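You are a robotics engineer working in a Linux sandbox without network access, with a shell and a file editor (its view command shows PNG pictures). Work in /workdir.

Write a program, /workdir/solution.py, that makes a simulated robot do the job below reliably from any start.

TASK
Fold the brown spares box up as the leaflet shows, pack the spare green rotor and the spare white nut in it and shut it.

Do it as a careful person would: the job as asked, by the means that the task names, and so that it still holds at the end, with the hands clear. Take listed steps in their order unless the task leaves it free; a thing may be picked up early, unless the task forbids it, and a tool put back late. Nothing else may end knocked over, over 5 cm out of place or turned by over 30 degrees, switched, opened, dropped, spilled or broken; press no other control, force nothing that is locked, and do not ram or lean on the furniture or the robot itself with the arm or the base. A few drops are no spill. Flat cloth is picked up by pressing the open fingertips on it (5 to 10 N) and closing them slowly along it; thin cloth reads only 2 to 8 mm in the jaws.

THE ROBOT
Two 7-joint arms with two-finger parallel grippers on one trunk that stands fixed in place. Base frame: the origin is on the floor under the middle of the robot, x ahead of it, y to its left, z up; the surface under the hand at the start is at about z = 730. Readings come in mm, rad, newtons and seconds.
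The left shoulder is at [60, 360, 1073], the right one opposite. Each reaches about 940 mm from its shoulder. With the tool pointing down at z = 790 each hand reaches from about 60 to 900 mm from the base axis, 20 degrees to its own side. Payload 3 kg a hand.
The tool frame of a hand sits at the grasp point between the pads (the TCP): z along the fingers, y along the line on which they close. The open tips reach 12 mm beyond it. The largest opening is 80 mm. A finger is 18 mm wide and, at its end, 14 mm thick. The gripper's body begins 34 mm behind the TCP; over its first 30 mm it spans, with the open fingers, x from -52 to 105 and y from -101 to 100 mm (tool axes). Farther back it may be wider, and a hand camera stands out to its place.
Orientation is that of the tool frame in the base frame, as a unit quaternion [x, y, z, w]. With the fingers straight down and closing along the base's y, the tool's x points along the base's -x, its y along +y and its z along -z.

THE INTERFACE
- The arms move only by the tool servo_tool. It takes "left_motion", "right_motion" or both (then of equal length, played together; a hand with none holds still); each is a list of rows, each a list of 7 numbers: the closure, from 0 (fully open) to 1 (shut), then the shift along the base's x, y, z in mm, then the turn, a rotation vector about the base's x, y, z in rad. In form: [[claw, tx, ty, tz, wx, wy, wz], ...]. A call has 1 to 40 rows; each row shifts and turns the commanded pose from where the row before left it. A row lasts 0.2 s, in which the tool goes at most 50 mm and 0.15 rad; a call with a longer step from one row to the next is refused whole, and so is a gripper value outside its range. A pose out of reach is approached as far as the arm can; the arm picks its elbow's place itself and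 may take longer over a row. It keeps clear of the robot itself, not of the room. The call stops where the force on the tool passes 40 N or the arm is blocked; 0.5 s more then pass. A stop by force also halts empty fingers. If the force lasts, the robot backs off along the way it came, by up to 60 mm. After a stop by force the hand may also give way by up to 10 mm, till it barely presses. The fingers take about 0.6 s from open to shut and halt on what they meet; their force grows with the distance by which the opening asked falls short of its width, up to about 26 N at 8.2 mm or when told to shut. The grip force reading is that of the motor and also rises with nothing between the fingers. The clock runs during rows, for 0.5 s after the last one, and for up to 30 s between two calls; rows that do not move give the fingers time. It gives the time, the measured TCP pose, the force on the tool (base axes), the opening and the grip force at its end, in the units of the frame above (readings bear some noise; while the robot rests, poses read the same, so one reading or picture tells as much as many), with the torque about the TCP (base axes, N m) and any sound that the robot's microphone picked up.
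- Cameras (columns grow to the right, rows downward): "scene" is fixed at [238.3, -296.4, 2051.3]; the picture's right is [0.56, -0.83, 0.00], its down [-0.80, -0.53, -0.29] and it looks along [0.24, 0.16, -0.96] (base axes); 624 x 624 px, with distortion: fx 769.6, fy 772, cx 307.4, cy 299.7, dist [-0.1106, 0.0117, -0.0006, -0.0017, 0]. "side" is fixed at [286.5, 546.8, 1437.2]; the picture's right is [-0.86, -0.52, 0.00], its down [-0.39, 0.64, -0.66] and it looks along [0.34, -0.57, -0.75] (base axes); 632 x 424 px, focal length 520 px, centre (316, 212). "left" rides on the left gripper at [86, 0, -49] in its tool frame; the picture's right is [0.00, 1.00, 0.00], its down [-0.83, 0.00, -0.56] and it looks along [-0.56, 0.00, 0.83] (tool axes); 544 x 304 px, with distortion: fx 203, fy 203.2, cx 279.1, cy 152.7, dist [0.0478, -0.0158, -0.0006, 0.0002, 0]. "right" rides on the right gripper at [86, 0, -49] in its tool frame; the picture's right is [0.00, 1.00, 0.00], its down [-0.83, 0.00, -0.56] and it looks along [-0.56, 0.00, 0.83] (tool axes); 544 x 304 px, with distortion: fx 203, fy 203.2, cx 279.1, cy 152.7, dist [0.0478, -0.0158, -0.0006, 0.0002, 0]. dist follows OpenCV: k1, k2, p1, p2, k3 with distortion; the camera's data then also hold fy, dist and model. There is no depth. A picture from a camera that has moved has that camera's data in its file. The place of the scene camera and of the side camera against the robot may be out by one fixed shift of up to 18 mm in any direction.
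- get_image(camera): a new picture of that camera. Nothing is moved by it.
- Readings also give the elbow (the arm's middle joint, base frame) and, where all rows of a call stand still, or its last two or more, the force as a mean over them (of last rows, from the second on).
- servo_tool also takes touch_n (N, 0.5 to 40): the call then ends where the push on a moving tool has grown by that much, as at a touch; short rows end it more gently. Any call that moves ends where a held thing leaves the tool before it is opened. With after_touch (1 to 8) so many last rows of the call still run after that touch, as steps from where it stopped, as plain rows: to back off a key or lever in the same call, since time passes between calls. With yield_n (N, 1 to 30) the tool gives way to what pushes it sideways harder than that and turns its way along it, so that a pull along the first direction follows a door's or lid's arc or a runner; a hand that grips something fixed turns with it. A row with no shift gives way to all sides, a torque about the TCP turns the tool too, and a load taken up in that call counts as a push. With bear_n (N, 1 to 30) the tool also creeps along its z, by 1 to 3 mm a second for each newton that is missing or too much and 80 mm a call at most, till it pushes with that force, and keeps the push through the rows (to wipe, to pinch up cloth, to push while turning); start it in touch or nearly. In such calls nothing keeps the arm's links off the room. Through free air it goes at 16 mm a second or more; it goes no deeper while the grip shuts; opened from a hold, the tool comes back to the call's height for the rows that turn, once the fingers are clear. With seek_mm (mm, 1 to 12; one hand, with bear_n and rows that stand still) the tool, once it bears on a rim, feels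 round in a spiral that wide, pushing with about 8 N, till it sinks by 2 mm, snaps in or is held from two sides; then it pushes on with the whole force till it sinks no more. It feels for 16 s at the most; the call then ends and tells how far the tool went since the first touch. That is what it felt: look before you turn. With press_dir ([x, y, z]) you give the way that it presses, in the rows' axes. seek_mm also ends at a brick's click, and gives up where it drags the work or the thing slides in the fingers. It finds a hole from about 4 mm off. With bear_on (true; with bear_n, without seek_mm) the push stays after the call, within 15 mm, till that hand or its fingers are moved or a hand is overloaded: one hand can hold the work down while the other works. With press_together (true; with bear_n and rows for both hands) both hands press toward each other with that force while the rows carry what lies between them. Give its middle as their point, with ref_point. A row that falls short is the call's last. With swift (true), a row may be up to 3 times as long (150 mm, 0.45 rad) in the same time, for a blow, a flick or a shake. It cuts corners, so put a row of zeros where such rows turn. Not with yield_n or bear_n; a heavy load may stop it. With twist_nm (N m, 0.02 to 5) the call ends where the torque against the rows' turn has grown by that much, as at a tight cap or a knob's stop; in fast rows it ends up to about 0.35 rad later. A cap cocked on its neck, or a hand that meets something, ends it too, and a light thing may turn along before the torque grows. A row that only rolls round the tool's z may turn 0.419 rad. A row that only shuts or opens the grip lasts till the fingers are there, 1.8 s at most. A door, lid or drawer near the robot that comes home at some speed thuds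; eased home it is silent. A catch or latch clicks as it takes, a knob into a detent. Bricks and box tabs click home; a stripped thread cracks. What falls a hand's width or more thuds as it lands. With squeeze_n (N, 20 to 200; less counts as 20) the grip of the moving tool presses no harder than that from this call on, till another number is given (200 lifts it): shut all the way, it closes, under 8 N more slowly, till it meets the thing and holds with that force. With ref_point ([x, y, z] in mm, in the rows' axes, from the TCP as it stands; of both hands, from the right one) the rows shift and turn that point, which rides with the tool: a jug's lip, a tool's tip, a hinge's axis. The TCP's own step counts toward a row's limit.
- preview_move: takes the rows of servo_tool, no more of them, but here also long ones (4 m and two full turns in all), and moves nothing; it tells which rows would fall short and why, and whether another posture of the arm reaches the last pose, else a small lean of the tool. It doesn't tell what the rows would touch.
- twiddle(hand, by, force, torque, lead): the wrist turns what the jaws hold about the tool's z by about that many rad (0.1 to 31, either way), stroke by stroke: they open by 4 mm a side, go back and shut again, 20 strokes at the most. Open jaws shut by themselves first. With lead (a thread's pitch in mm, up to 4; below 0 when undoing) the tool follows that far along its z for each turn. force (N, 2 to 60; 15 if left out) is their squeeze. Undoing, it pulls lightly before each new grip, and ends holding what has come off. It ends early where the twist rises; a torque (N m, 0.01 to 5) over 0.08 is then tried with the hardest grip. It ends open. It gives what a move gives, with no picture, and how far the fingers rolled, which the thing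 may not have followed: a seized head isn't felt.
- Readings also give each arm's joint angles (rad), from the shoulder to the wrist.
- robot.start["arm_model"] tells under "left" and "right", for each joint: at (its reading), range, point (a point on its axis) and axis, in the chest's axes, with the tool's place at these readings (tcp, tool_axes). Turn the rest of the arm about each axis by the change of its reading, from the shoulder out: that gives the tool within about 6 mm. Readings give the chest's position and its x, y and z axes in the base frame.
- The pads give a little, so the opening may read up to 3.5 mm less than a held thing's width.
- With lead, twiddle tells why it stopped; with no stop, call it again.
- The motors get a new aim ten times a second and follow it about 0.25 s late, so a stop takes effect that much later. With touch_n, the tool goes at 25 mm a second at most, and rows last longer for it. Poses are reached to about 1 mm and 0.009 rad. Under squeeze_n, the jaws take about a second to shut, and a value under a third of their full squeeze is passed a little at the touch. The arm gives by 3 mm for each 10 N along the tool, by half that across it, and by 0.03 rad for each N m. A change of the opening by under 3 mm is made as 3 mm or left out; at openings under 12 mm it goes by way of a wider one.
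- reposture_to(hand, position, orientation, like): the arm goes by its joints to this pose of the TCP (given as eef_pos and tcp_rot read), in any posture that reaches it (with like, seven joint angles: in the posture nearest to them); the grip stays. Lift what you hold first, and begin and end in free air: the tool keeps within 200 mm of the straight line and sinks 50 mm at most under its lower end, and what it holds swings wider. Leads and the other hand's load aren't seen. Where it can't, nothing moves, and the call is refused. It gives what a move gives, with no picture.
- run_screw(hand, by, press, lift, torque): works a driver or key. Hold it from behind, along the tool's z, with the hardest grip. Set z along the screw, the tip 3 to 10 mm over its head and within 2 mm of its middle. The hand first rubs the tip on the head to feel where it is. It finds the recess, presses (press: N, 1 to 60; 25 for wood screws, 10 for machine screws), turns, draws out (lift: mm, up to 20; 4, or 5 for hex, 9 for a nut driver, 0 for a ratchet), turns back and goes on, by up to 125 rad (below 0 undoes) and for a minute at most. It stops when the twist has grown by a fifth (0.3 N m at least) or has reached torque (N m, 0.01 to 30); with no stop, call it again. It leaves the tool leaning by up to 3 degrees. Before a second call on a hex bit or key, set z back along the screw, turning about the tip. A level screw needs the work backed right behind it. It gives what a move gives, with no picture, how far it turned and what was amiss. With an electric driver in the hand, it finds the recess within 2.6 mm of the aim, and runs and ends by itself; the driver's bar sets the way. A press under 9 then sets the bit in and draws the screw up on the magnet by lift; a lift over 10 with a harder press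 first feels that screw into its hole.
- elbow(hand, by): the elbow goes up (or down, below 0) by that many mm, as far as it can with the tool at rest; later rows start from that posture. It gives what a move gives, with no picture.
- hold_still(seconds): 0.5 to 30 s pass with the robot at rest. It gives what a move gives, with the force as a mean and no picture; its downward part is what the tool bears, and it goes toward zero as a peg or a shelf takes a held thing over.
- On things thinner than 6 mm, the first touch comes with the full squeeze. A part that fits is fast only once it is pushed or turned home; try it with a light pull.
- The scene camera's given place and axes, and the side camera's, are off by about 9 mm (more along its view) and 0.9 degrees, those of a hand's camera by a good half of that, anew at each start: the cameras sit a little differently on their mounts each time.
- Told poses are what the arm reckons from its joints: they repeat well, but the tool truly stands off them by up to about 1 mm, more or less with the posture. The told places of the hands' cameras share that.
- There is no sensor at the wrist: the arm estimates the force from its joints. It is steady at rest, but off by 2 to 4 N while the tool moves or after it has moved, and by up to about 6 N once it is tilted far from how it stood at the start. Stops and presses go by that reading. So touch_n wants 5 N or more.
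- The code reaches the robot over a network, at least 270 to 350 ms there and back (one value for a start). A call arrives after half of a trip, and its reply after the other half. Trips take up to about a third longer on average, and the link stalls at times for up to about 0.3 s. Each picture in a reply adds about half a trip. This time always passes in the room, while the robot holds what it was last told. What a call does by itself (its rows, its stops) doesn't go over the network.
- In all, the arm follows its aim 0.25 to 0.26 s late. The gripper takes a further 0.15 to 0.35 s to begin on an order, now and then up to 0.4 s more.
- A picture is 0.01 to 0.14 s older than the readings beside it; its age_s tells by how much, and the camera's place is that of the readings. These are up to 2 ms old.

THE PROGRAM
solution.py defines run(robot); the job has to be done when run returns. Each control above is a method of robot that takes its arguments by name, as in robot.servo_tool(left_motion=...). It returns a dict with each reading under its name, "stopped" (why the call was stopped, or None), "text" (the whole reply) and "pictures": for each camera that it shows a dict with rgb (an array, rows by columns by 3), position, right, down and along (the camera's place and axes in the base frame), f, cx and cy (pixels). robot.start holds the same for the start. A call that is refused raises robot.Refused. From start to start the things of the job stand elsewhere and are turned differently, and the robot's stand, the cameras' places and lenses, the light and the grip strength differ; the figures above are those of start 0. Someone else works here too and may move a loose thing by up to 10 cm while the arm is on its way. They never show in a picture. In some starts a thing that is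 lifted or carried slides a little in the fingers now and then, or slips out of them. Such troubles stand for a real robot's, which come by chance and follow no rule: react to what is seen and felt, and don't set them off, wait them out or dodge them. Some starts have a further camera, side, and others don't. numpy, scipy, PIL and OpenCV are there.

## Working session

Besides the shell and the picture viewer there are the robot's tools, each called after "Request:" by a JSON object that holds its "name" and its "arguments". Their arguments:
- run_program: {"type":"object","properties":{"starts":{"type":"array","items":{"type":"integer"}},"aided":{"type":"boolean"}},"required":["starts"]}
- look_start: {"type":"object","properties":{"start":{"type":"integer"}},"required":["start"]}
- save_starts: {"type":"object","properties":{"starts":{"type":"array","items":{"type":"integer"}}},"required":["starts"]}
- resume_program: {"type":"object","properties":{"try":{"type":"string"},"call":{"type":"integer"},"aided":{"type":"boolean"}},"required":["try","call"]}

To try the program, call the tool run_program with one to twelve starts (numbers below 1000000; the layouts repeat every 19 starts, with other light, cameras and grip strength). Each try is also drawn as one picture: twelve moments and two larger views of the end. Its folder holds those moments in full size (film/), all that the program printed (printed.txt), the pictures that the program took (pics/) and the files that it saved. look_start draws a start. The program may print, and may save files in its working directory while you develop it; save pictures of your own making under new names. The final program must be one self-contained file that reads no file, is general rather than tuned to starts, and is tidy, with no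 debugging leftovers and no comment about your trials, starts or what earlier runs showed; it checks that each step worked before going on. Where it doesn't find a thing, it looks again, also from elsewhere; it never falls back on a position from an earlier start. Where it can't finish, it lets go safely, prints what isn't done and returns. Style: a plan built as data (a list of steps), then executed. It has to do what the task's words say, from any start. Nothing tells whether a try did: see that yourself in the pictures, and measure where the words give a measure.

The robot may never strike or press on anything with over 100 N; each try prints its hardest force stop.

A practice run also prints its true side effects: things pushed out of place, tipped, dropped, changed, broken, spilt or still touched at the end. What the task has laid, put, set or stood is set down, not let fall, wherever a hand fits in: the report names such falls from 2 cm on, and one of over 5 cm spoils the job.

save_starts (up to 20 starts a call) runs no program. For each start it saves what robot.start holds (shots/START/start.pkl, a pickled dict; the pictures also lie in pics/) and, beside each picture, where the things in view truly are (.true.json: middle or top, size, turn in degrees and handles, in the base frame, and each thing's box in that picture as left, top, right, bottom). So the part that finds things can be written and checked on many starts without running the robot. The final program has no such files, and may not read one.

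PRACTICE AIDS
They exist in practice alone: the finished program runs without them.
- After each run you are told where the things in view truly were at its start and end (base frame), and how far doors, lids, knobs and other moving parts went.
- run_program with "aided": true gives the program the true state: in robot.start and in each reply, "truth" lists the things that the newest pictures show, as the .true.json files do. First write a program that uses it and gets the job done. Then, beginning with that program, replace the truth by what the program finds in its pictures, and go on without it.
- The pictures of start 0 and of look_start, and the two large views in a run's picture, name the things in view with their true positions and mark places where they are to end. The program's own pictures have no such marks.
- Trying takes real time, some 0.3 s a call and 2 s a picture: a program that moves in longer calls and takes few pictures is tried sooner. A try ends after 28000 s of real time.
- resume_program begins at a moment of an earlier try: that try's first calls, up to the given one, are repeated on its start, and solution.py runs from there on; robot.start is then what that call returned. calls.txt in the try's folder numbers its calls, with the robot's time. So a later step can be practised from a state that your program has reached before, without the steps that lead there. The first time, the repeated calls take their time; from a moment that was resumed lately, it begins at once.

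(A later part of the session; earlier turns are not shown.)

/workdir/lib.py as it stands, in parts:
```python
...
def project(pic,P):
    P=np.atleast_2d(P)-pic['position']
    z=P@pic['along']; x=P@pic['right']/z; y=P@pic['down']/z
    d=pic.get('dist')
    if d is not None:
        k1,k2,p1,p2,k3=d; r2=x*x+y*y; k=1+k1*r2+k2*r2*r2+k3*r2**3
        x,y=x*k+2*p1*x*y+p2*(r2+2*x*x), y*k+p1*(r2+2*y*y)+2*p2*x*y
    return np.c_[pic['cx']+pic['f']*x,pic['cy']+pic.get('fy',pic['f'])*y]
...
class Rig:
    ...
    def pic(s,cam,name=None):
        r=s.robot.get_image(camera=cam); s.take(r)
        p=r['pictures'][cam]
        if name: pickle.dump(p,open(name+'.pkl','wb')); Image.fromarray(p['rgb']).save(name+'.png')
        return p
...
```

```bash
cd /workdir; for r in 042_start12 043_start0 048_start0 052_start0 053_start0; do echo "## $r"; cut -c1-170 runs/$r/log.txt; done; python3 my/lay.py | cut -c1-200
```

```text
## 042_start12
[11] press  L 0,230,15 e 0,0,7 F -6,3,17 R 0,-40,15 e 0,0,7 F -4,-6,17 |  box=0,0,1 y-4 
[14] drag  L -63,265,15 e 4,-1,7 F 5,-2,17 R -46,-3,15 e 4,0,8 F 6,-4,8 |  box=-45,36,1 y-1 
  box at [482.  36. 730.] -0.6583509581467809
[18] press  L -1,230,15 e -1,0,7 F -6,0,19 R 0,-40,16 e 0,0,8 F -3,-5,19 |  box=0,0,1 y-1 
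[19] drag  L -4,231,15 e 4,0,8 F 7,0,15 R -2,-39,15 e 4,0,8 F 5,-4,18 |  box=-1,1,1 y-1 
  box at [480.  37. 730.] -0.4583509581467809
[28] hold  L -66,31,16 e 1,-1,11 F 0,-1,30 |  box=0,0,1 y0 
[37] press zc3.7 e0.2  R 156,-41,15 e 4,-1,2 F 10,-1,0 | RS=2 box=-1,0,1 y-1 
  edge 45.0
[39] arc  R 147,-42,39 e 4,-2,1 F 10,-3,0 | RS=33 box=-2,-1,1 y-1 
[41] off  R 164,-40,15 e -1,0,0 F 0,0,2 | RS=11 box=-2,0,1 y-1 
[44] 60  R 135,-39,51 e 2,1,3 F 9,2,3 | RS=54 box=-2,-1,1 y-1 
[46] 90  R 110,-40,58 e 1,0,3 F 4,1,3 | RS=88 box=-2,-1,1 y-1 
[48] 120  R 89,-40,52 e 0,0,3 F 2,1,4 | RS=118 box=-2,-1,1 y-1 
[50] 152  R 76,-39,40 e 2,1,8 F 2,-1,15 | RS=140 RF=-10 RB=-10 box=-2,-1,1 y-1 
[53] free  R 131,-40,91 e -1,0,0 F 0,2,0 | RS=73 RF=-3 RB=-3 box=-2,-1,1 y-1 
[59] hold  L -1,166,15 e 2,0,11 F 0,2,31 |  box=-2,0,1 y-1 
[68] RF90  R 89,-97,26 e -1,-1,1 F 0,-1,1 w58.6 f0 | RS=86 RF=90 box=0,0,1 y-1  R:fing-RF-1
[70] slide  R 90,-65,25 e 0,0,0 F 1,-2,2 w58.6 f0 | RS=74 RF=129 box=0,0,1 y-1 
[71] half  R 90,-66,25 e 0,-1,1 F 1,-1,2 w29.7 f1 | RS=77 RF=143 box=0,0,1 y-1  R:fing-RS-5
[73] pinch  R 95,-66,25 e -1,-1,0 F -2,-1,3 w6.5 f22 | RS=90 RF=172 box=0,0,1 y-1  R:fing-RS0 R:fing-RF-1
[77] free  R 90,-104,92 e 0,-1,0 F 0,-1,1 w57.5 f0 | RS=72 RF=93 box=0,0,1 y-1 
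## 043_start0
[100] hold  L -18,119,14 e 3,-2,12 F -3,-1,29 | LS=74 RS=73 RF=-2 LB=-7 RB=-2 box=0,0,1 y-2 
[106] LF a  R -55,-99,48 e 0,0,0 F 0,0,-2 | LS=89 LF=87 box=0,0,1 y-2 
[108] LF  R -51,-81,48 e 1,0,0 F 0,0,-2 | LS=85 LF=114 box=0,0,1 y-2 
[110] free  R -60,-135,101 e 0,0,0 F 2,-2,-2 | LS=74 LF=58 box=0,0,1 y-2 
[116] RF a  R 56,-99,48 e 1,0,0 F 1,-3,-5 | RS=89 RF=87 box=0,0,1 y-2 
[117] RF  R 53,-81,48 e 1,0,0 F -2,-1,-3 | RS=84 RF=113 box=0,0,1 y-2 
[120] free  R 61,-135,102 e 1,0,0 F -1,-1,-2 | RS=73 RF=57 box=0,0,1 y-2 
[132] press zc3.5 e-0.0  R 51,-205,14 e 1,-4,2 F -5,-12,5 | RF=61 box=1,0,1 y-1  R:body-RF-4
  edge 101.9
[135] arc  R 51,-187,66 e 1,-1,0 F 1,-5,-3 | RF=57 FW=19 WT=13 IW=12 box=1,1,1 y-1 
[138] off  R 51,-214,13 e 1,0,0 F -2,0,-2 | FW=2 WT=-1 IW=-1 box=1,1,1 y-1  R:body-RF-5
[141] a0  R 51,-225,31 e 1,-3,-1 F -2,-5,-2 w42.6 f0 | FW=9 WT=2 IW=2 box=1,1,1 y-1 
[144] a  R 50,-185,83 e 0,-1,0 F -3,-5,-2 w42.9 f0 | FW=22 WT=38 IW=15 box=1,1,1 y-1 
[146] b0  R 50,-144,96 e 0,-1,-1 F -4,-4,-1 w43.1 f0 | LS=67 LF=63 RF=62 FW=41 WT=56 IW=13 box=1,1,1 y-1 
[147] b  R 50,-126,99 e 0,0,0 F -3,-3,-1 w43.1 f0 | LS=65 RS=64 LF=72 RF=72 FW=54 WT=58 IW=11 box=1,1,1 y-1 
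[148] c0  R 50,-108,97 e 0,0,0 F 1,-2,-2 w43.3 f0 | LF=83 RF=83 FW=65 WT=58 box=1,1,1 y-1 
[149] c  R 50,-96,94 e 0,0,0 F -1,-4,0 w43.3 f0 | LF=92 RF=92 FW=74 box=1,1,1 y-1 
[151] d  R 50,-88,88 e 0,1,3 F -4,-2,5 w43.5 f0 | LS=67 RS=67 LF=101 RF=102 FW=78 WT=62 box=1,1,1 y-1 
[152] e  R 50,-82,80 e 0,3,4 F -7,0,8 w44.1 f1 | LS=72 RS=72 LF=110 RF=110 FW=81 WT=67 IW=13 box=1,1,1 y-1 
[153] f  R 51,-77,70 e 1,5,7 F -4,6,12 w44.8 f3 | LS=79 RS=79 LF=120 RF=120 FW=83 WT=75 box=1,1,1 y-1 
[155] g  R 50,-74,61 e 0,3,5 F -3,3,8 w44.1 f1 | LS=90 RS=91 LF=121 RF=124 FW=85 WT=86 box=1,1,1 y-1 
[156] h  R 50,-74,59 e 0,3,11 F -7,1,21 w43.9 f1 | LS=92 RS=92 LF=122 RF=125 WT=87 IW=12 box=1,1,1 y-1 
[158] i  R 52,-71,61 e 2,4,19 F 0,0,-1 w50.7 f0 stopped in row 3 (right hand): the force on the tool passed its limit at 46 N (the readings are from after the | LS=90 RS=
[161] j  R 50,-77,34 e 0,0,0 F 0,2,2 w30.2 f1 | LF=90 RF=90 FW=89 WT=97 IW=47 box=2,-1,1 y-2  R:fing-FW-1 R:fing-WT-1
[162] k  R 50,-80,28 e 0,1,0 F 0,3,1 w23.0 f3 | IW=61 box=2,-1,1 y-2  R:fing-FW-1 R:fing-WT-1
## 048_start0
[157] 48  R 50,-76,62 e 0,1,2 F -2,-1,1 w43.5 f0 | LS=90 RS=90 RF=122 LB=-7 RB=-2 FW=84 WT=88 IW=11 box=0,0,1 y-1 
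[158] 50.5  R 50,-77,63 e 0,0,1 F -2,-2,0 w43.5 f0 | LS=89 RS=89 RF=117 IW=9 box=0,0,1 y-1 
[160] wait  R 50,-77,63 e 0,0,1 F -2,-2,0 w43.5 f0 |  box=0,0,1 y-1 
[162] fwd  R 51,-69,63 e 1,0,1 F 0,-4,-1 w43.3 f0 | RF=115 FW=88 WT=85 IW=8 box=0,0,1 y-1 
[163] back  R 51,-80,64 e 1,1,2 F 1,2,1 w43.9 f0 | RF=97 FW=76 WT=92 IW=10 box=0,0,1 y-1 
[165] fwd  R 51,-69,63 e 1,0,1 F 1,-4,-1 w43.5 f0 | RF=102 FW=85 WT=88 IW=8 box=0,0,1 y-1 
[166] back  R 51,-79,64 e 1,2,2 F 2,3,1 w44.3 f1 | RF=90 FW=75 WT=94 IW=11 box=0,0,1 y-1 
[168] fwd  R 50,-69,63 e 0,0,1 F 1,-4,1 w43.5 f0 | RF=95 FW=85 WT=88 IW=8 box=0,0,1 y-1 
[169] back  R 50,-78,63 e 0,3,1 F -1,4,0 w44.3 f2 | RF=89 FW=79 WT=90 IW=10 box=0,0,1 y-1 
[170] fwd  R 50,-69,63 e 0,0,1 F 0,-2,1 w43.5 f0 | RF=94 FW=85 WT=88 IW=7 box=0,0,1 y-1 
[172] 47  R 50,-71,63 e 0,1,4 F -2,0,8 w41.2 f2 | RF=92 WT=90 box=0,0,1 y-1 
[174] 42  R 50,-71,62 e 0,2,9 F -6,-4,18 w37.8 f1 | FW=86 IW=5 box=0,0,1 y-1 
[176] 36  R 51,-70,62 e 1,4,15 F -8,-4,30 w34.4 f2 | RF=94 FW=89 IW=3 box=0,0,1 y-1 
## 052_start0
[173] slide  L -17,119,14 e 3,-2,12 F -3,1,29 R 51,-68,63 e 1,0,0 F -1,-2,0 w60.0 f0 | LS=88 RS=88 RF=96 LB=-7 RB=-2 FW=87 WT=87 IW=7 box=0,0,1 y-1 
[175] 20  L -17,119,14 e 3,-2,12 F -3,0,29 R 51,-71,50 e 1,1,2 F -3,-1,3 w57.2 f0 | LS=90 RS=90 RF=90 FW=84 WT=90 IW=22 box=0,0,1 y-1 
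[176] 40  L -17,119,14 e 3,-2,12 F -3,0,29 R 51,-70,36 e 1,1,2 F 0,-2,4 w42.2 f1 | FW=90 WT=98 IW=30 box=0,0,1 y-1  R:fing-FW1 R:fing-WT1
[179] 55  L -17,119,15 e 3,-2,12 F -2,-1,3 R 51,-73,24 e 1,1,2 F 2,0,-2 w36.5 f2 stopped in row 5 (right hand): the held thing left the tool; the commanded pose is now th
[180] 65  L -17,119,15 e 3,-2,12 F -2,0,2 R 51,-75,20 e 1,1,2 F 0,0,2 w28.9 f2 | IW=57 box=0,0,1 y-1  R:fing-FW-1 R:fing-WT-0
[182] 75  L -17,119,15 e 3,-2,12 F -2,-1,2 R 51,-79,19 e 1,0,1 F 0,1,0 w25.6 f12 | FW=89 WT=96 IW=63 box=0,-1,1 y-1  R:fing-FW-1 R:body-FW2 R:fing-WT-1 R:body-WT2
[183] 85  L -17,119,15 e 3,-2,12 F -2,0,4 R 50,-82,20 e 0,-1,0 F -1,-2,-2 w20.3 f23 | LS=89 RS=89 WT=81 IW=84 box=-1,-2,2 y-1  R:fing-FW0 R:fing-WT0 R:body-WT1 R:body-IW1
[186] pinch  L -17,119,15 e 3,-1,12 F -3,1,4 R 50,-86,19 e 0,0,0 F -2,-3,-3 w9.3 f24 | FW=90 WT=72 IW=108 box=-1,0,2 y-1  R:fing-FW-0 R:fing-WT-0 R:body-WT0 R:fing-IW-0 R
[187] seat  L -17,119,15 e 3,-2,12 F -2,0,3 R 50,-86,19 e 0,0,3 F -4,-3,5 w9.3 f24 |  box=-1,0,1 y-1  R:fing-FW-0 R:fing-WT-0 R:body-WT0 R:fing-IW-0 R:body-IW0
[189] free  L -17,119,15 e 3,-2,12 F -2,0,2 R 51,-86,101 e 1,-1,0 F -3,0,-4 w24.3 f0 | WT=76 IW=103 box=-1,0,2 y-1 
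## 053_start0
[192] above  R 51,-84,68 e 1,0,-1 F 0,-1,-2 | LS=89 RS=89 RF=90 LB=-7 RB=-2 FW=90 WT=77 IW=102 box=0,0,2 y-1 
[193] 52  R 50,-84,64 e 0,0,1 F -3,-1,1 | WT=78 IW=101 box=0,0,1 y-1 
{}
[194] 50  R 50,-84,64 e 0,0,2 F -3,-2,5 heard: click, click | WT=80 IW=98 box=0,0,1 y-1 
{}
[195] 48  R 50,-84,64 e 0,0,4 F -5,-3,10 |  box=0,0,1 y-1 
{}
[196] 46  R 50,-83,64 e 0,1,6 F -3,-1,14 | RF=91 WT=82 IW=97 box=0,0,1 y-1 
{}
[197] 44  R 50,-83,63 e 0,1,8 F -5,-2,18 | WT=85 IW=94 box=0,0,1 y-1 
{}
[198] 42  R 50,-83,63 e 0,1,9 F -6,-3,23 | FW=90 WT=88 IW=92 box=0,0,1 y-1 
{}
[199] 40  R 50,-83,63 e 0,1,11 F -8,-4,28 | WT=89 IW=90 box=1,0,1 y-1 
{}
[201] free  R 50,-84,101 e 0,0,0 F -1,1,-2 | RF=90 FW=89 box=1,0,1 y-1 
t: 200.8
left_eef_pos: [462.3, 140.5, 744.8]
left_tcp_rot: [0.011, 1.0, 0.0, 0.004]
left_force: [-4.0, 0.4, 3.3]
left_ft_torque: [0.14, -0.22, 0.11]
left_gripper_width: 80.0
left_finger_force: 0.1
left_joint angles: [0.887, 0.517, -0.276, 2.447, 0.609, 0.229, 0.028]
left_elbow: [220.1, 200.0, 1308.9]
right_eef_pos: [524.3, -64.1, 831.3]
right_tcp_rot: [1.0, -0.009, 0.003, -0.001]
right_force: [-0.8, 0.8, -2.5]
right_ft_torque: [0.04, -0.06, -0.05]
right_gripper_width: 0.0
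right_finger_force: 19.3
right_joint angles: [-0.077, 0.503, 0.616, 2.196, -0.534, 0.585, -2.189]
right_elbow: [274.0, -329.1, 1316.9]
right joints allow a turn about the tool's z of: [5.061, -1.745]
chest position: [-0.1, 0.1, 1072.9]
chest axes: [[1.0, 0.0, 0.0001], [0.0, 1.0, 0.0], [-0.0001, 0.0, 1.0]]
 box=1,0,2 y-1
```

```bash
cd /workdir; ls my shots/0 shots/0/pics; head -c 900 shots/0/pics/*scene.true.json; python3 - <<'E'
import json,glob,pickle,numpy as np
for n in range(19):
    T={}
    for f in glob.glob(f'shots/{n}/pics/*.true.json'):
        d=json.load(open(f)); d=d if isinstance(d,list) else d.get('things',d)
        for t in d: T[t['name']]=t
    st=pickle.load(open(f'shots/{n}/start.pkl','rb'))
    def g(k):
        t=T.get(k); 
        return '-' if not t else f"{t.get('centre',t.get('top'))[0]:.0f},{t.get('centre',t.get('top'))[1]:.0f} y{t.get('yaw',0):.0f}"
    print(n,'box',g('brown spares box'),'| rot',g('spare green rotor'),'| nut',g('spare white nut'),'| tray',g('grey tray'),'| leaf',g('spares box leaflet'),'| L',np.round(st['left_eef_pos']).astype(int).tolist(),'R',np.round(st['right_eef_pos']).astype(int).tolist(),'sc',np.round(st['pictures']['scene']['position']).astype(int).tolist(),'side' in st['pictures'])
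E
```

```text
my:
C
L
a.png
b.png
cal.py
chain.py
close_v1.py
close_v2.py
gap.py
lay.py
leaf0.png
leaf1.png
leaf2.png
leaf3.png
leaf4.png
leaf5.png
leaf6.png
leaf7.png
leaf8.png
leafs.png
ortho.py
ortho2.py
ortho3.py
scenes0.png
scenes1.png
scenes2.png
stiff.py
tab.py
v.png

shots/0:
pics
start.pkl

shots/0/pics:
000_left.json
000_left.png
000_left.true.json
000_right.json
000_right.png
000_right.true.json
000_scene.json
000_scene.png
000_scene.true.json
000_side.json
000_side.png
000_side.true.json
{"time_s": 0.0, "things": [{"name": "brown spares box", "centre": [541.0, -29.0, 731.0], "size": [193.0, 178.0, 3.0], "yaw": -7.0, "tilt": 0, "foot_top_z": [730.0, 733.0], "box": [199, 232, 344, 370]}, {"name": "spare green rotor", "centre": [562.0, -396.0, 746.0], "size": [86.0, 94.0, 24.0], "yaw": -139.0, "tilt": 0, "foot_top_z": [734.0, 758.0], "box": [426, 372, 480, 397]}, {"name": "brown spares box inside", "top": [541.0, -27.0, 733.0], "size": [166.0, 141.0], "yaw": -7.0}, {"name": "spare white nut", "centre": [550.0, -301.0, 743.0], "size": [28.0, 28.0, 18.0], "yaw": -169.0, "tilt": 0, "foot_top_z": [734.0, 752.0], "box": [396, 366, 413, 382]}, {"name": "brown spares box right side", "centre": [661.0, -43.0, 731.0], "moves": "turns", "axis": [-0.12, -0.99, 0.0], "pivot": [637.0, -40.0, 731.0], "now": 0.0, "shut_open": [90.0, 0.0], "box": [272, 212, 360, 287]}, {"name": "brown spar0 box 541,-29 y-7 | rot 562,-396 y-139 | nut 550,-301 y-169 | tray - | leaf 903,-4 y-87 | L [617, -11, 982] R [445, -470, 1051] sc [238, -296, 2051] True
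1 box 505,-36 y-20 | rot 533,-379 y158 | nut 612,-324 y128 | tray 563,-363 y128 | leaf 915,24 y-88 | L [664, 33, 1029] R [454, -405, 969] sc [333, -258, 1702] True
2 box 535,-1 y5 | rot 594,-282 y-38 | nut 504,-313 y-68 | tray 561,-289 y-68 | leaf - | L [479, 73, 1004] R [458, -270, 980] sc [493, -131, 1759] True
3 box 588,-5 y2 | rot 538,-287 y46 | nut 558,-381 y16 | tray 541,-321 y16 | leaf 969,38 y-84 | L [686, 129, 1016] R [468, -296, 1049] sc [483, -56, 1795] True
4 box 476,54 y-15 | rot 496,-352 y-2 | nut 441,-430 y-32 | tray 474,-377 y-32 | leaf 798,-57 y-90 | L [633, 146, 1003] R [427, -309, 1045] sc [444, -106, 1814] True
5 box 422,-3 y-21 | rot 435,-359 y50 | nut 461,-451 y20 | tray 440,-393 y20 | leaf 800,-19 y-82 | L [543, 40, 1050] R [518, -423, 1004] sc [290, -295, 1772] True
6 box 511,91 y-6 | rot 403,-259 y165 | nut 475,-195 y135 | tray 431,-239 y135 | leaf 798,-10 y-102 | L [618, 225, 1015] R [585, -284, 990] sc [217, -104, 1695] True
7 box 641,-5 y3 | rot 570,-367 y75 | nut 633,-439 y45 | tray 590,-395 y45 | leaf - | L [483, 49, 1007] R [555, -378, 1053] sc [706, -9, 1765] True
8 box 498,40 y-12 | rot 566,-328 y169 | nut 634,-260 y139 | tray 593,-307 y139 | leaf - | L [577, 142, 1028] R [525, -308, 1021] sc [563, -278, 1704] True
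9 box 467,1 y24 | rot 490,-362 y-95 | nut 415,-302 y-125 | tray 465,-338 y-125 | leaf 854,51 y-99 | L [645, 26, 979] R [445, -337, 1040] sc [-3, -2, 2056] True
10 box 409,-62 y-19 | rot 390,-334 y105 | nut 481,-363 y75 | tray 421,-348 y75 | leaf - | L [484, -36, 978] R [333, -450, 1007] sc [343, -120, 2119] True
11 box 611,74 y-8 | rot 586,-297 y19 | nut 562,-389 y-11 | tray 574,-329 y-11 | leaf - | L [573, 96, 1063] R [495, -259, 1028] sc [567, -187, 1832] True
12 box 526,-3 y-4 | rot 609,-348 y41 | nut 623,-443 y11 | tray 610,-382 y11 | leaf - | L [539, 14, 1034] R [422, -405, 1018] sc [393, -54, 1776] True
13 box 591,-103 y-16 | rot 571,-460 y-115 | nut 521,-378 y-145 | tray 556,-429 y-145 | leaf - | L [632, 20, 1020] R [448, -500, 988] sc [323, -308, 1696] True
14 box 500,12 y-13 | rot 583,-353 y-113 | nut 530,-273 y-143 | tray 567,-322 y-143 | leaf - | L [479, 74, 1011] R [472, -389, 1023] sc [317, -247, 1696] True
15 box 593,-70 y-13 | rot 511,-347 y-64 | nut 417,-334 y-94 | tray 478,-338 y-94 | leaf 919,-14 y-90 | L [650, 120, 966] R [395, -396, 1048] sc [393, -387, 1691] True
16 box 474,76 y14 | rot 504,-333 y-25 | nut 422,-383 y-55 | tray 473,-347 y-55 | leaf - | L [482, 49, 989] R [508, -392, 1058] sc [272, -311, 1754] True
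17 box 509,46 y-10 | rot 492,-372 y-103 | nut 426,-302 y-133 | tray 472,-345 y-133 | leaf - | L [481, 66, 974] R [455, -369, 1002] sc [559, -50, 2121] True
18 box 582,-29 y32 | rot 496,-350 y123 | nut 592,-351 y93 | tray 530,-354 y93 | leaf - | L [483, 48, 994] R [413, -435, 1071] sc [292, -368, 2078] True
```

```bash
cd /workdir; python3 - <<'E'
from PIL import Image
for k,ns in enumerate((range(0,10),range(10,19))):
    W=Image.new('RGB',(4*470,3*470))
    for i,n in enumerate(ns): W.paste(Image.open(f'shots/{n}/pics/000_scene.png').resize((468,468)),(470*(i%4),470*(i//4)))
    W.save(f'my/sc{k}.png')
E
```

```text
(no output)
```

View /workdir/my/sc0.png

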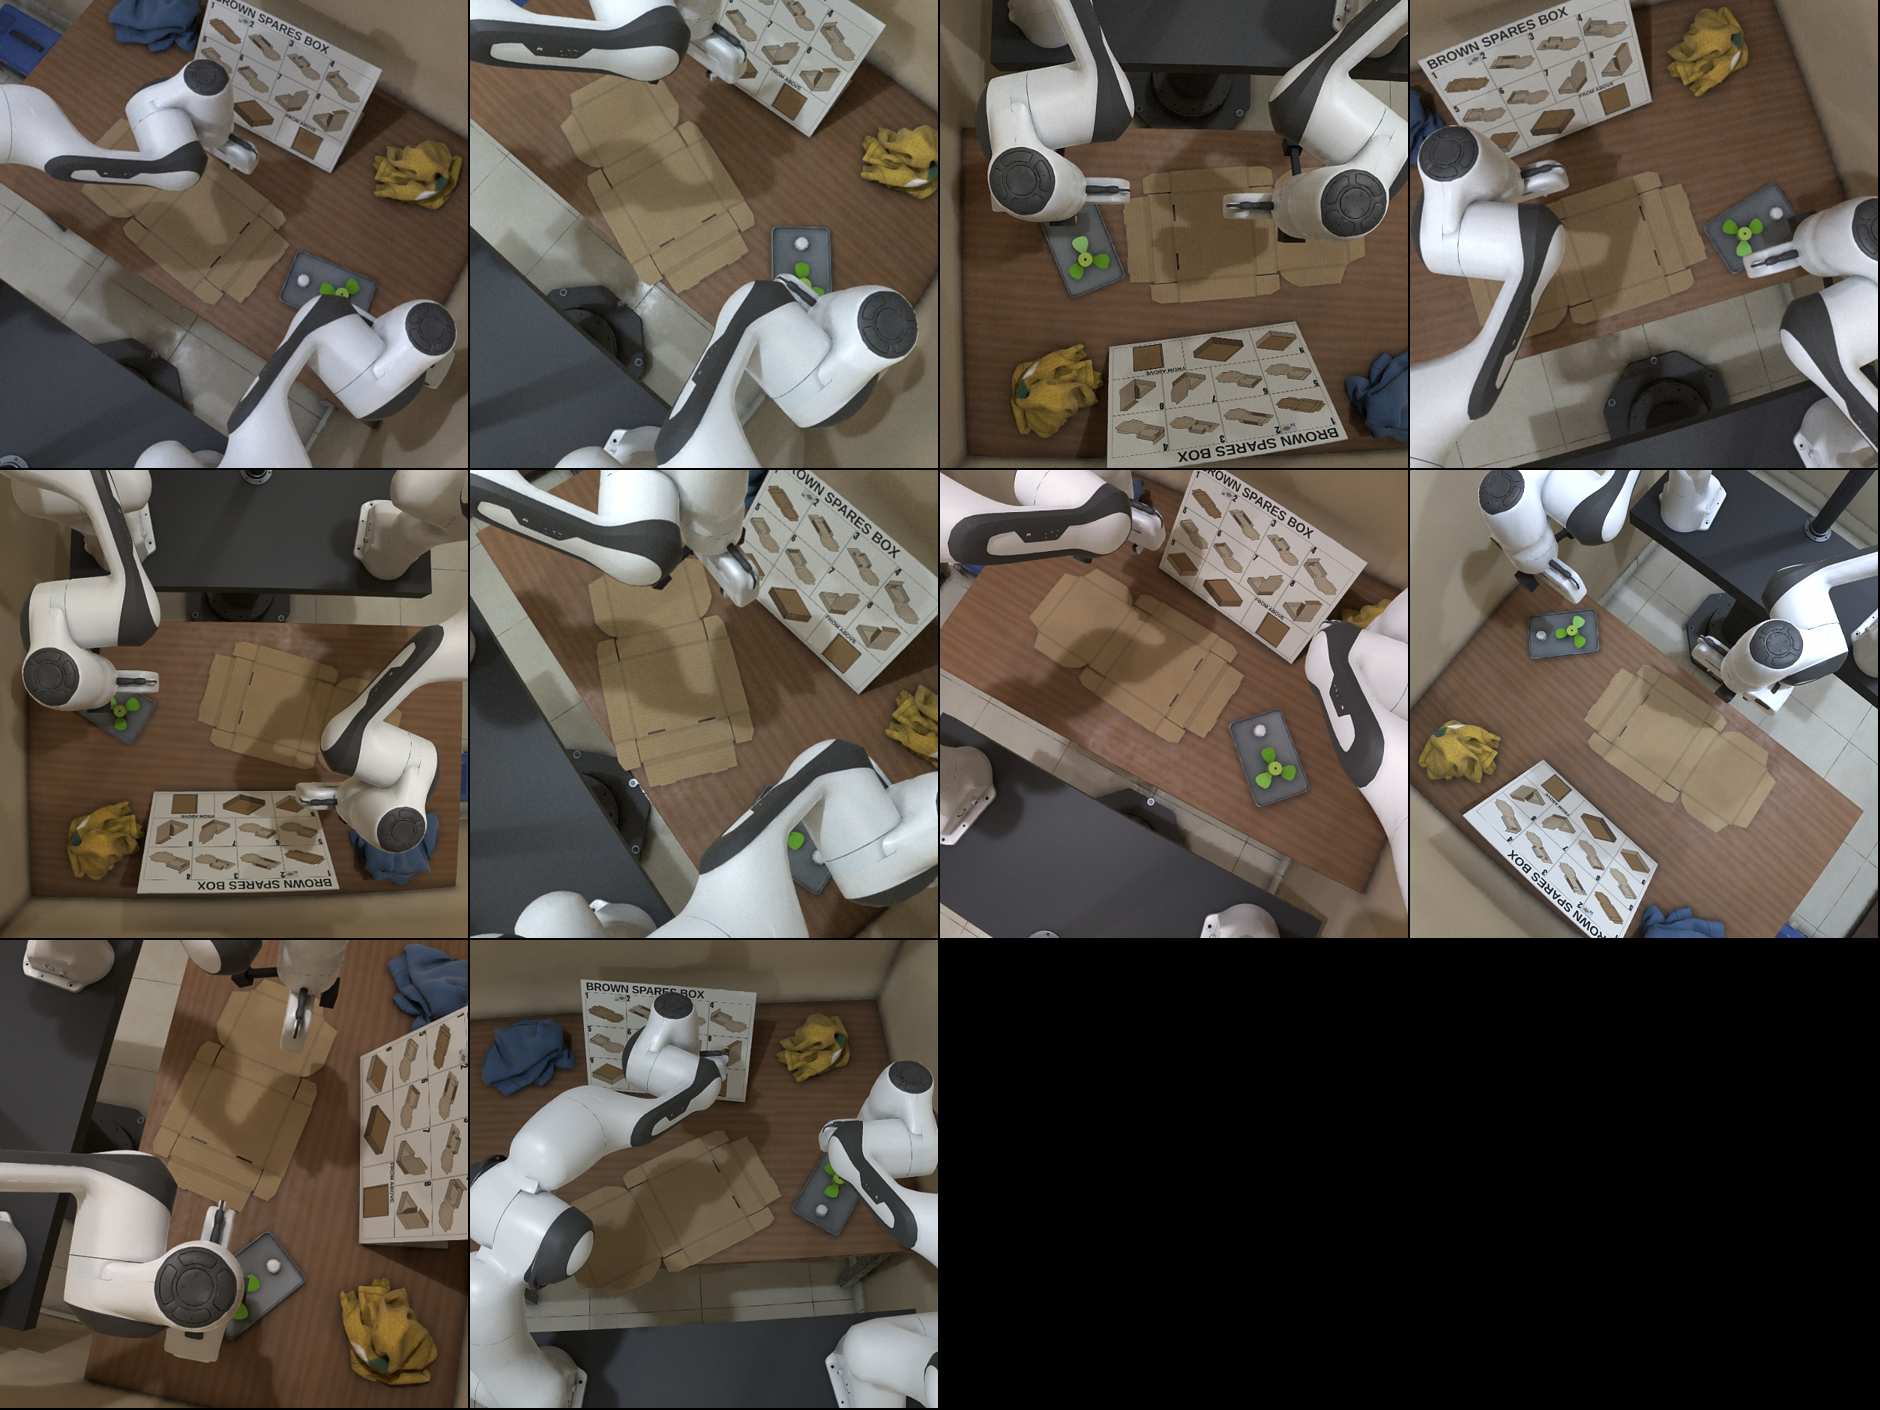

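View /workdir/my/sc1.png

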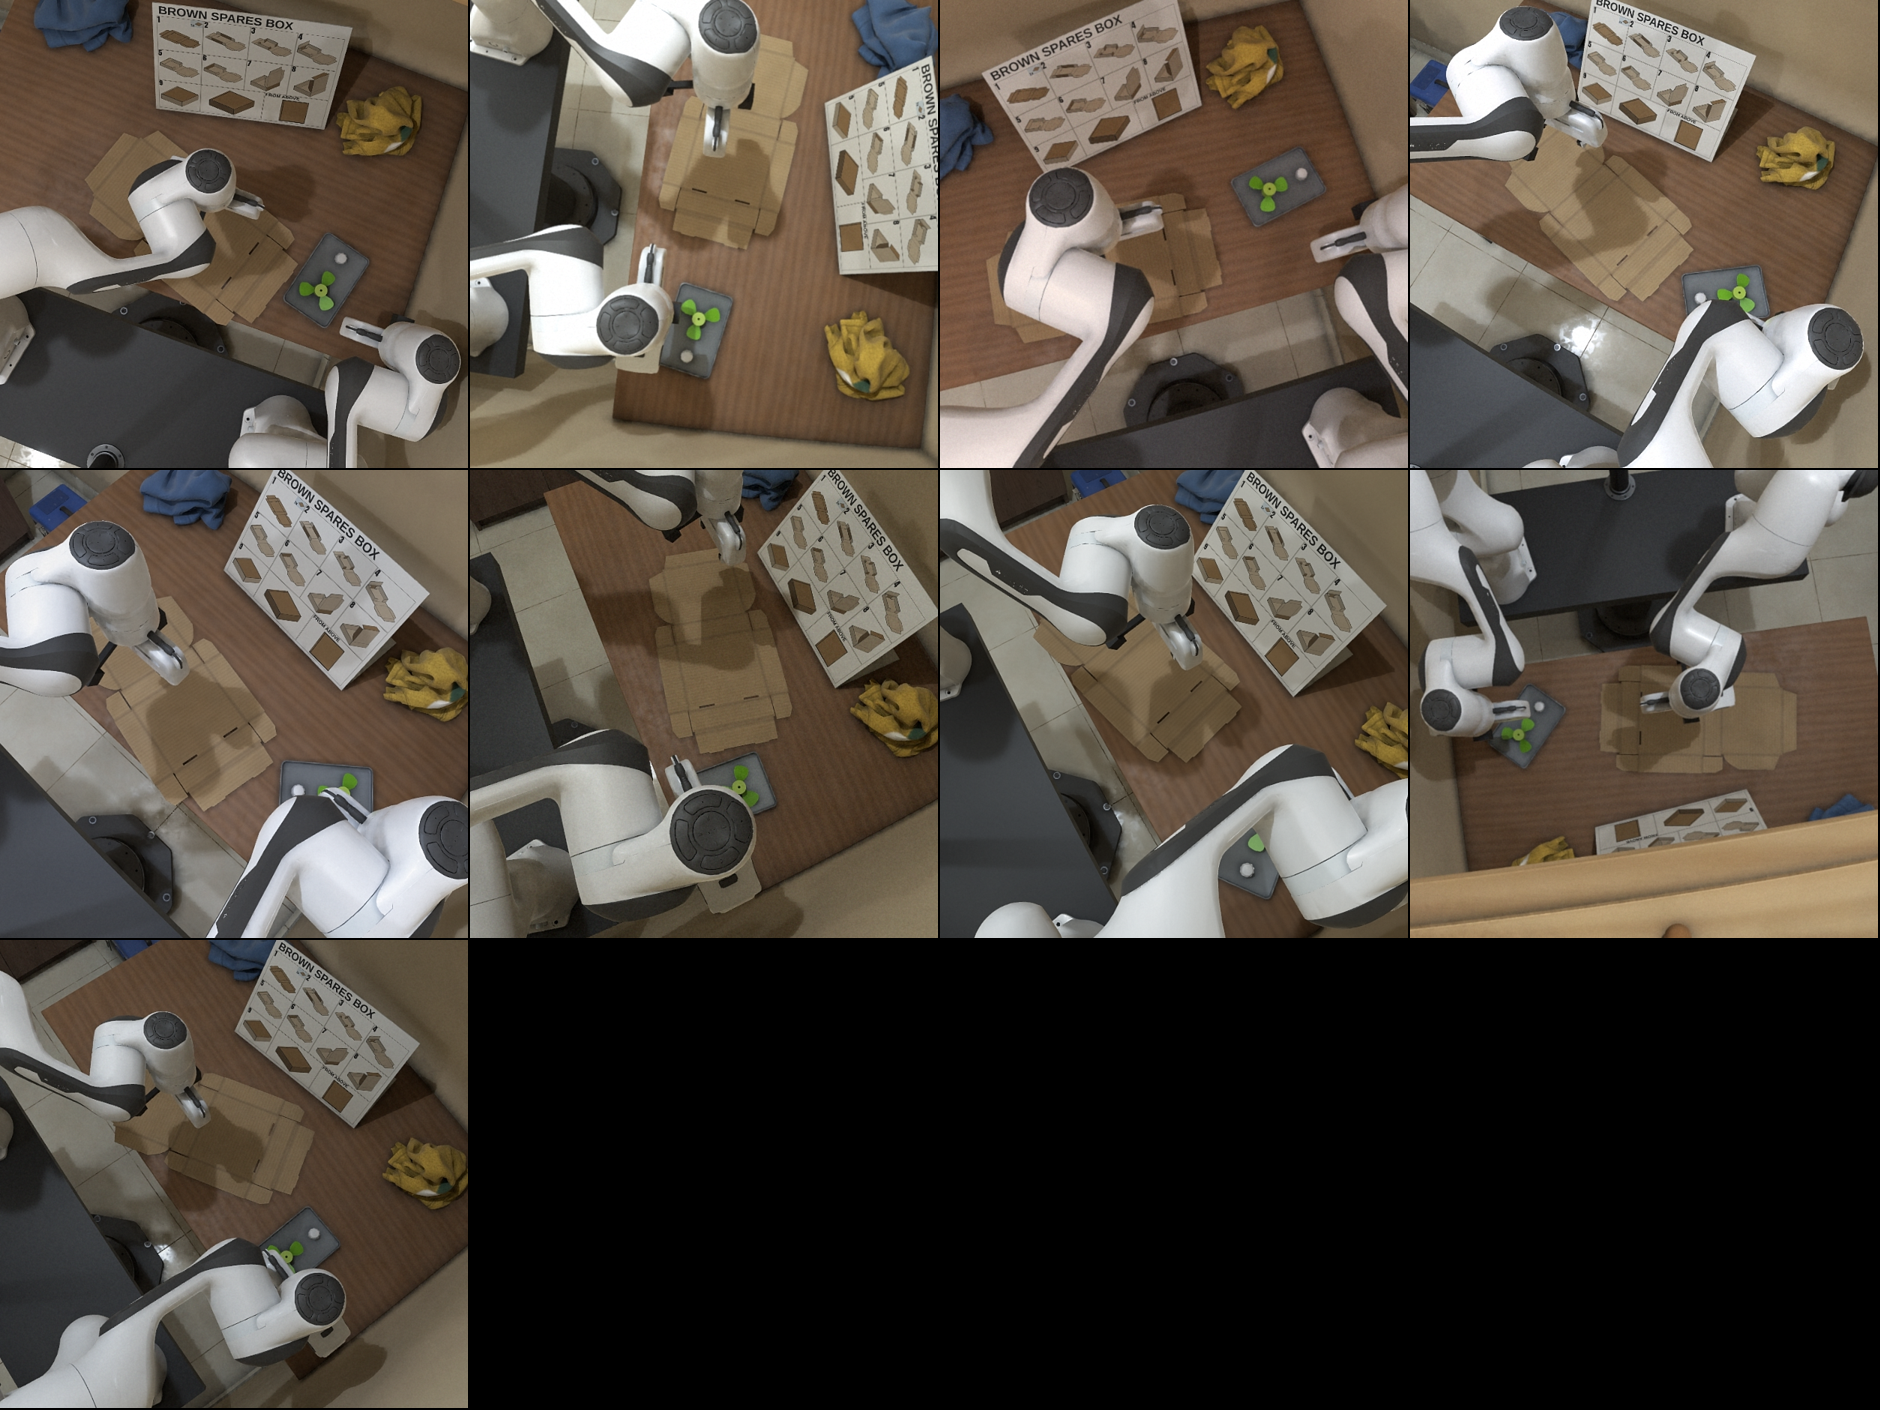

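```bash
cd /workdir; cat > my/ds.py <<'E'
import sys; sys.path.insert(0,'/workdir')
import json,glob,pickle,numpy as np,cv2
from lib import project
def start(n): return pickle.load(open(f'/workdir/shots/{n}/start.pkl','rb'))
def truth(n):
    T={}
    for f in glob.glob(f'/workdir/shots/{n}/pics/*.true.json'):
        for t in json.load(open(f))['things']: T[t['name']]=t
    return T
def ortho(pic,x0=150,x1=1100,y0=-750,y1=750,s=2.,z=730):
    xs=np.arange(x1,x0,-s); ys=np.arange(y1,y0,-s); X,Y=np.meshgrid(xs,ys,indexing='ij')
    P=np.c_[X.ravel(),Y.ravel(),np.full(X.size,z)]
    q=project(pic,P).reshape(*X.shape,2).astype('f4')
    d=(P-pic['position']); c=(d@pic['along'])/np.linalg.norm(d,axis=1); q[(c<0.5).reshape(X.shape)]=-10
    return cv2.remap(pic['rgb'],q[...,0],q[...,1],cv2.INTER_LINEAR),X,Y
E
python3 - <<'E'
import sys; sys.path.insert(0,'/workdir/my')
from ds import *
from PIL import Image
W=Image.new('RGB',(5*376,4*240)); H=Image.new('RGB',(5*376,4*240))
for n in range(19):
    st=start(n); pic=st['pictures']['scene']; im,X,Y=ortho(pic,s=4.)
    f=cv2.GaussianBlur(im.astype('f4'),(0,0),0.7); r,g,b=f[...,0],f[...,1],f[...,2]
    hue=(g-b)/np.maximum(r-b,1); sat=(r-b)/np.maximum(r,1)
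    v=np.where(sat>0.2,np.clip(hue,0,1)*255,0).astype('u1'); c=cv2.applyColorMap(v,cv2.COLORMAP_JET)[...,::-1].copy(); c[sat<=0.2]=0
    for y in(-500,-600): c[:,int((750-y)/4)]=255
    H.paste(Image.fromarray(c),(376*(n%5),240*(n//5)))
H.save('my/v.png')
print({k:(v if not hasattr(v,'shape') or v.size<6 else v.shape) for k,v in st['pictures']['left'].items()})
E
```

```text
{'position': array([ 396.5,   46.5, 1043.2]), 'right': array([-0.,  1.,  0.]), 'down': array([ 0.8, -0. ,  0.6]), 'along': array([ 0.6,  0. , -0.8]), 'f': 203.0, 'cx': 279.1, 'cy': 152.7, 'fy': 203.2, 'dist': array([ 0., -0., -0.,  0.,  0.]), 'model': 'radial', 'age_s': 0.033, 'rgb': (304, 544, 3)}
```

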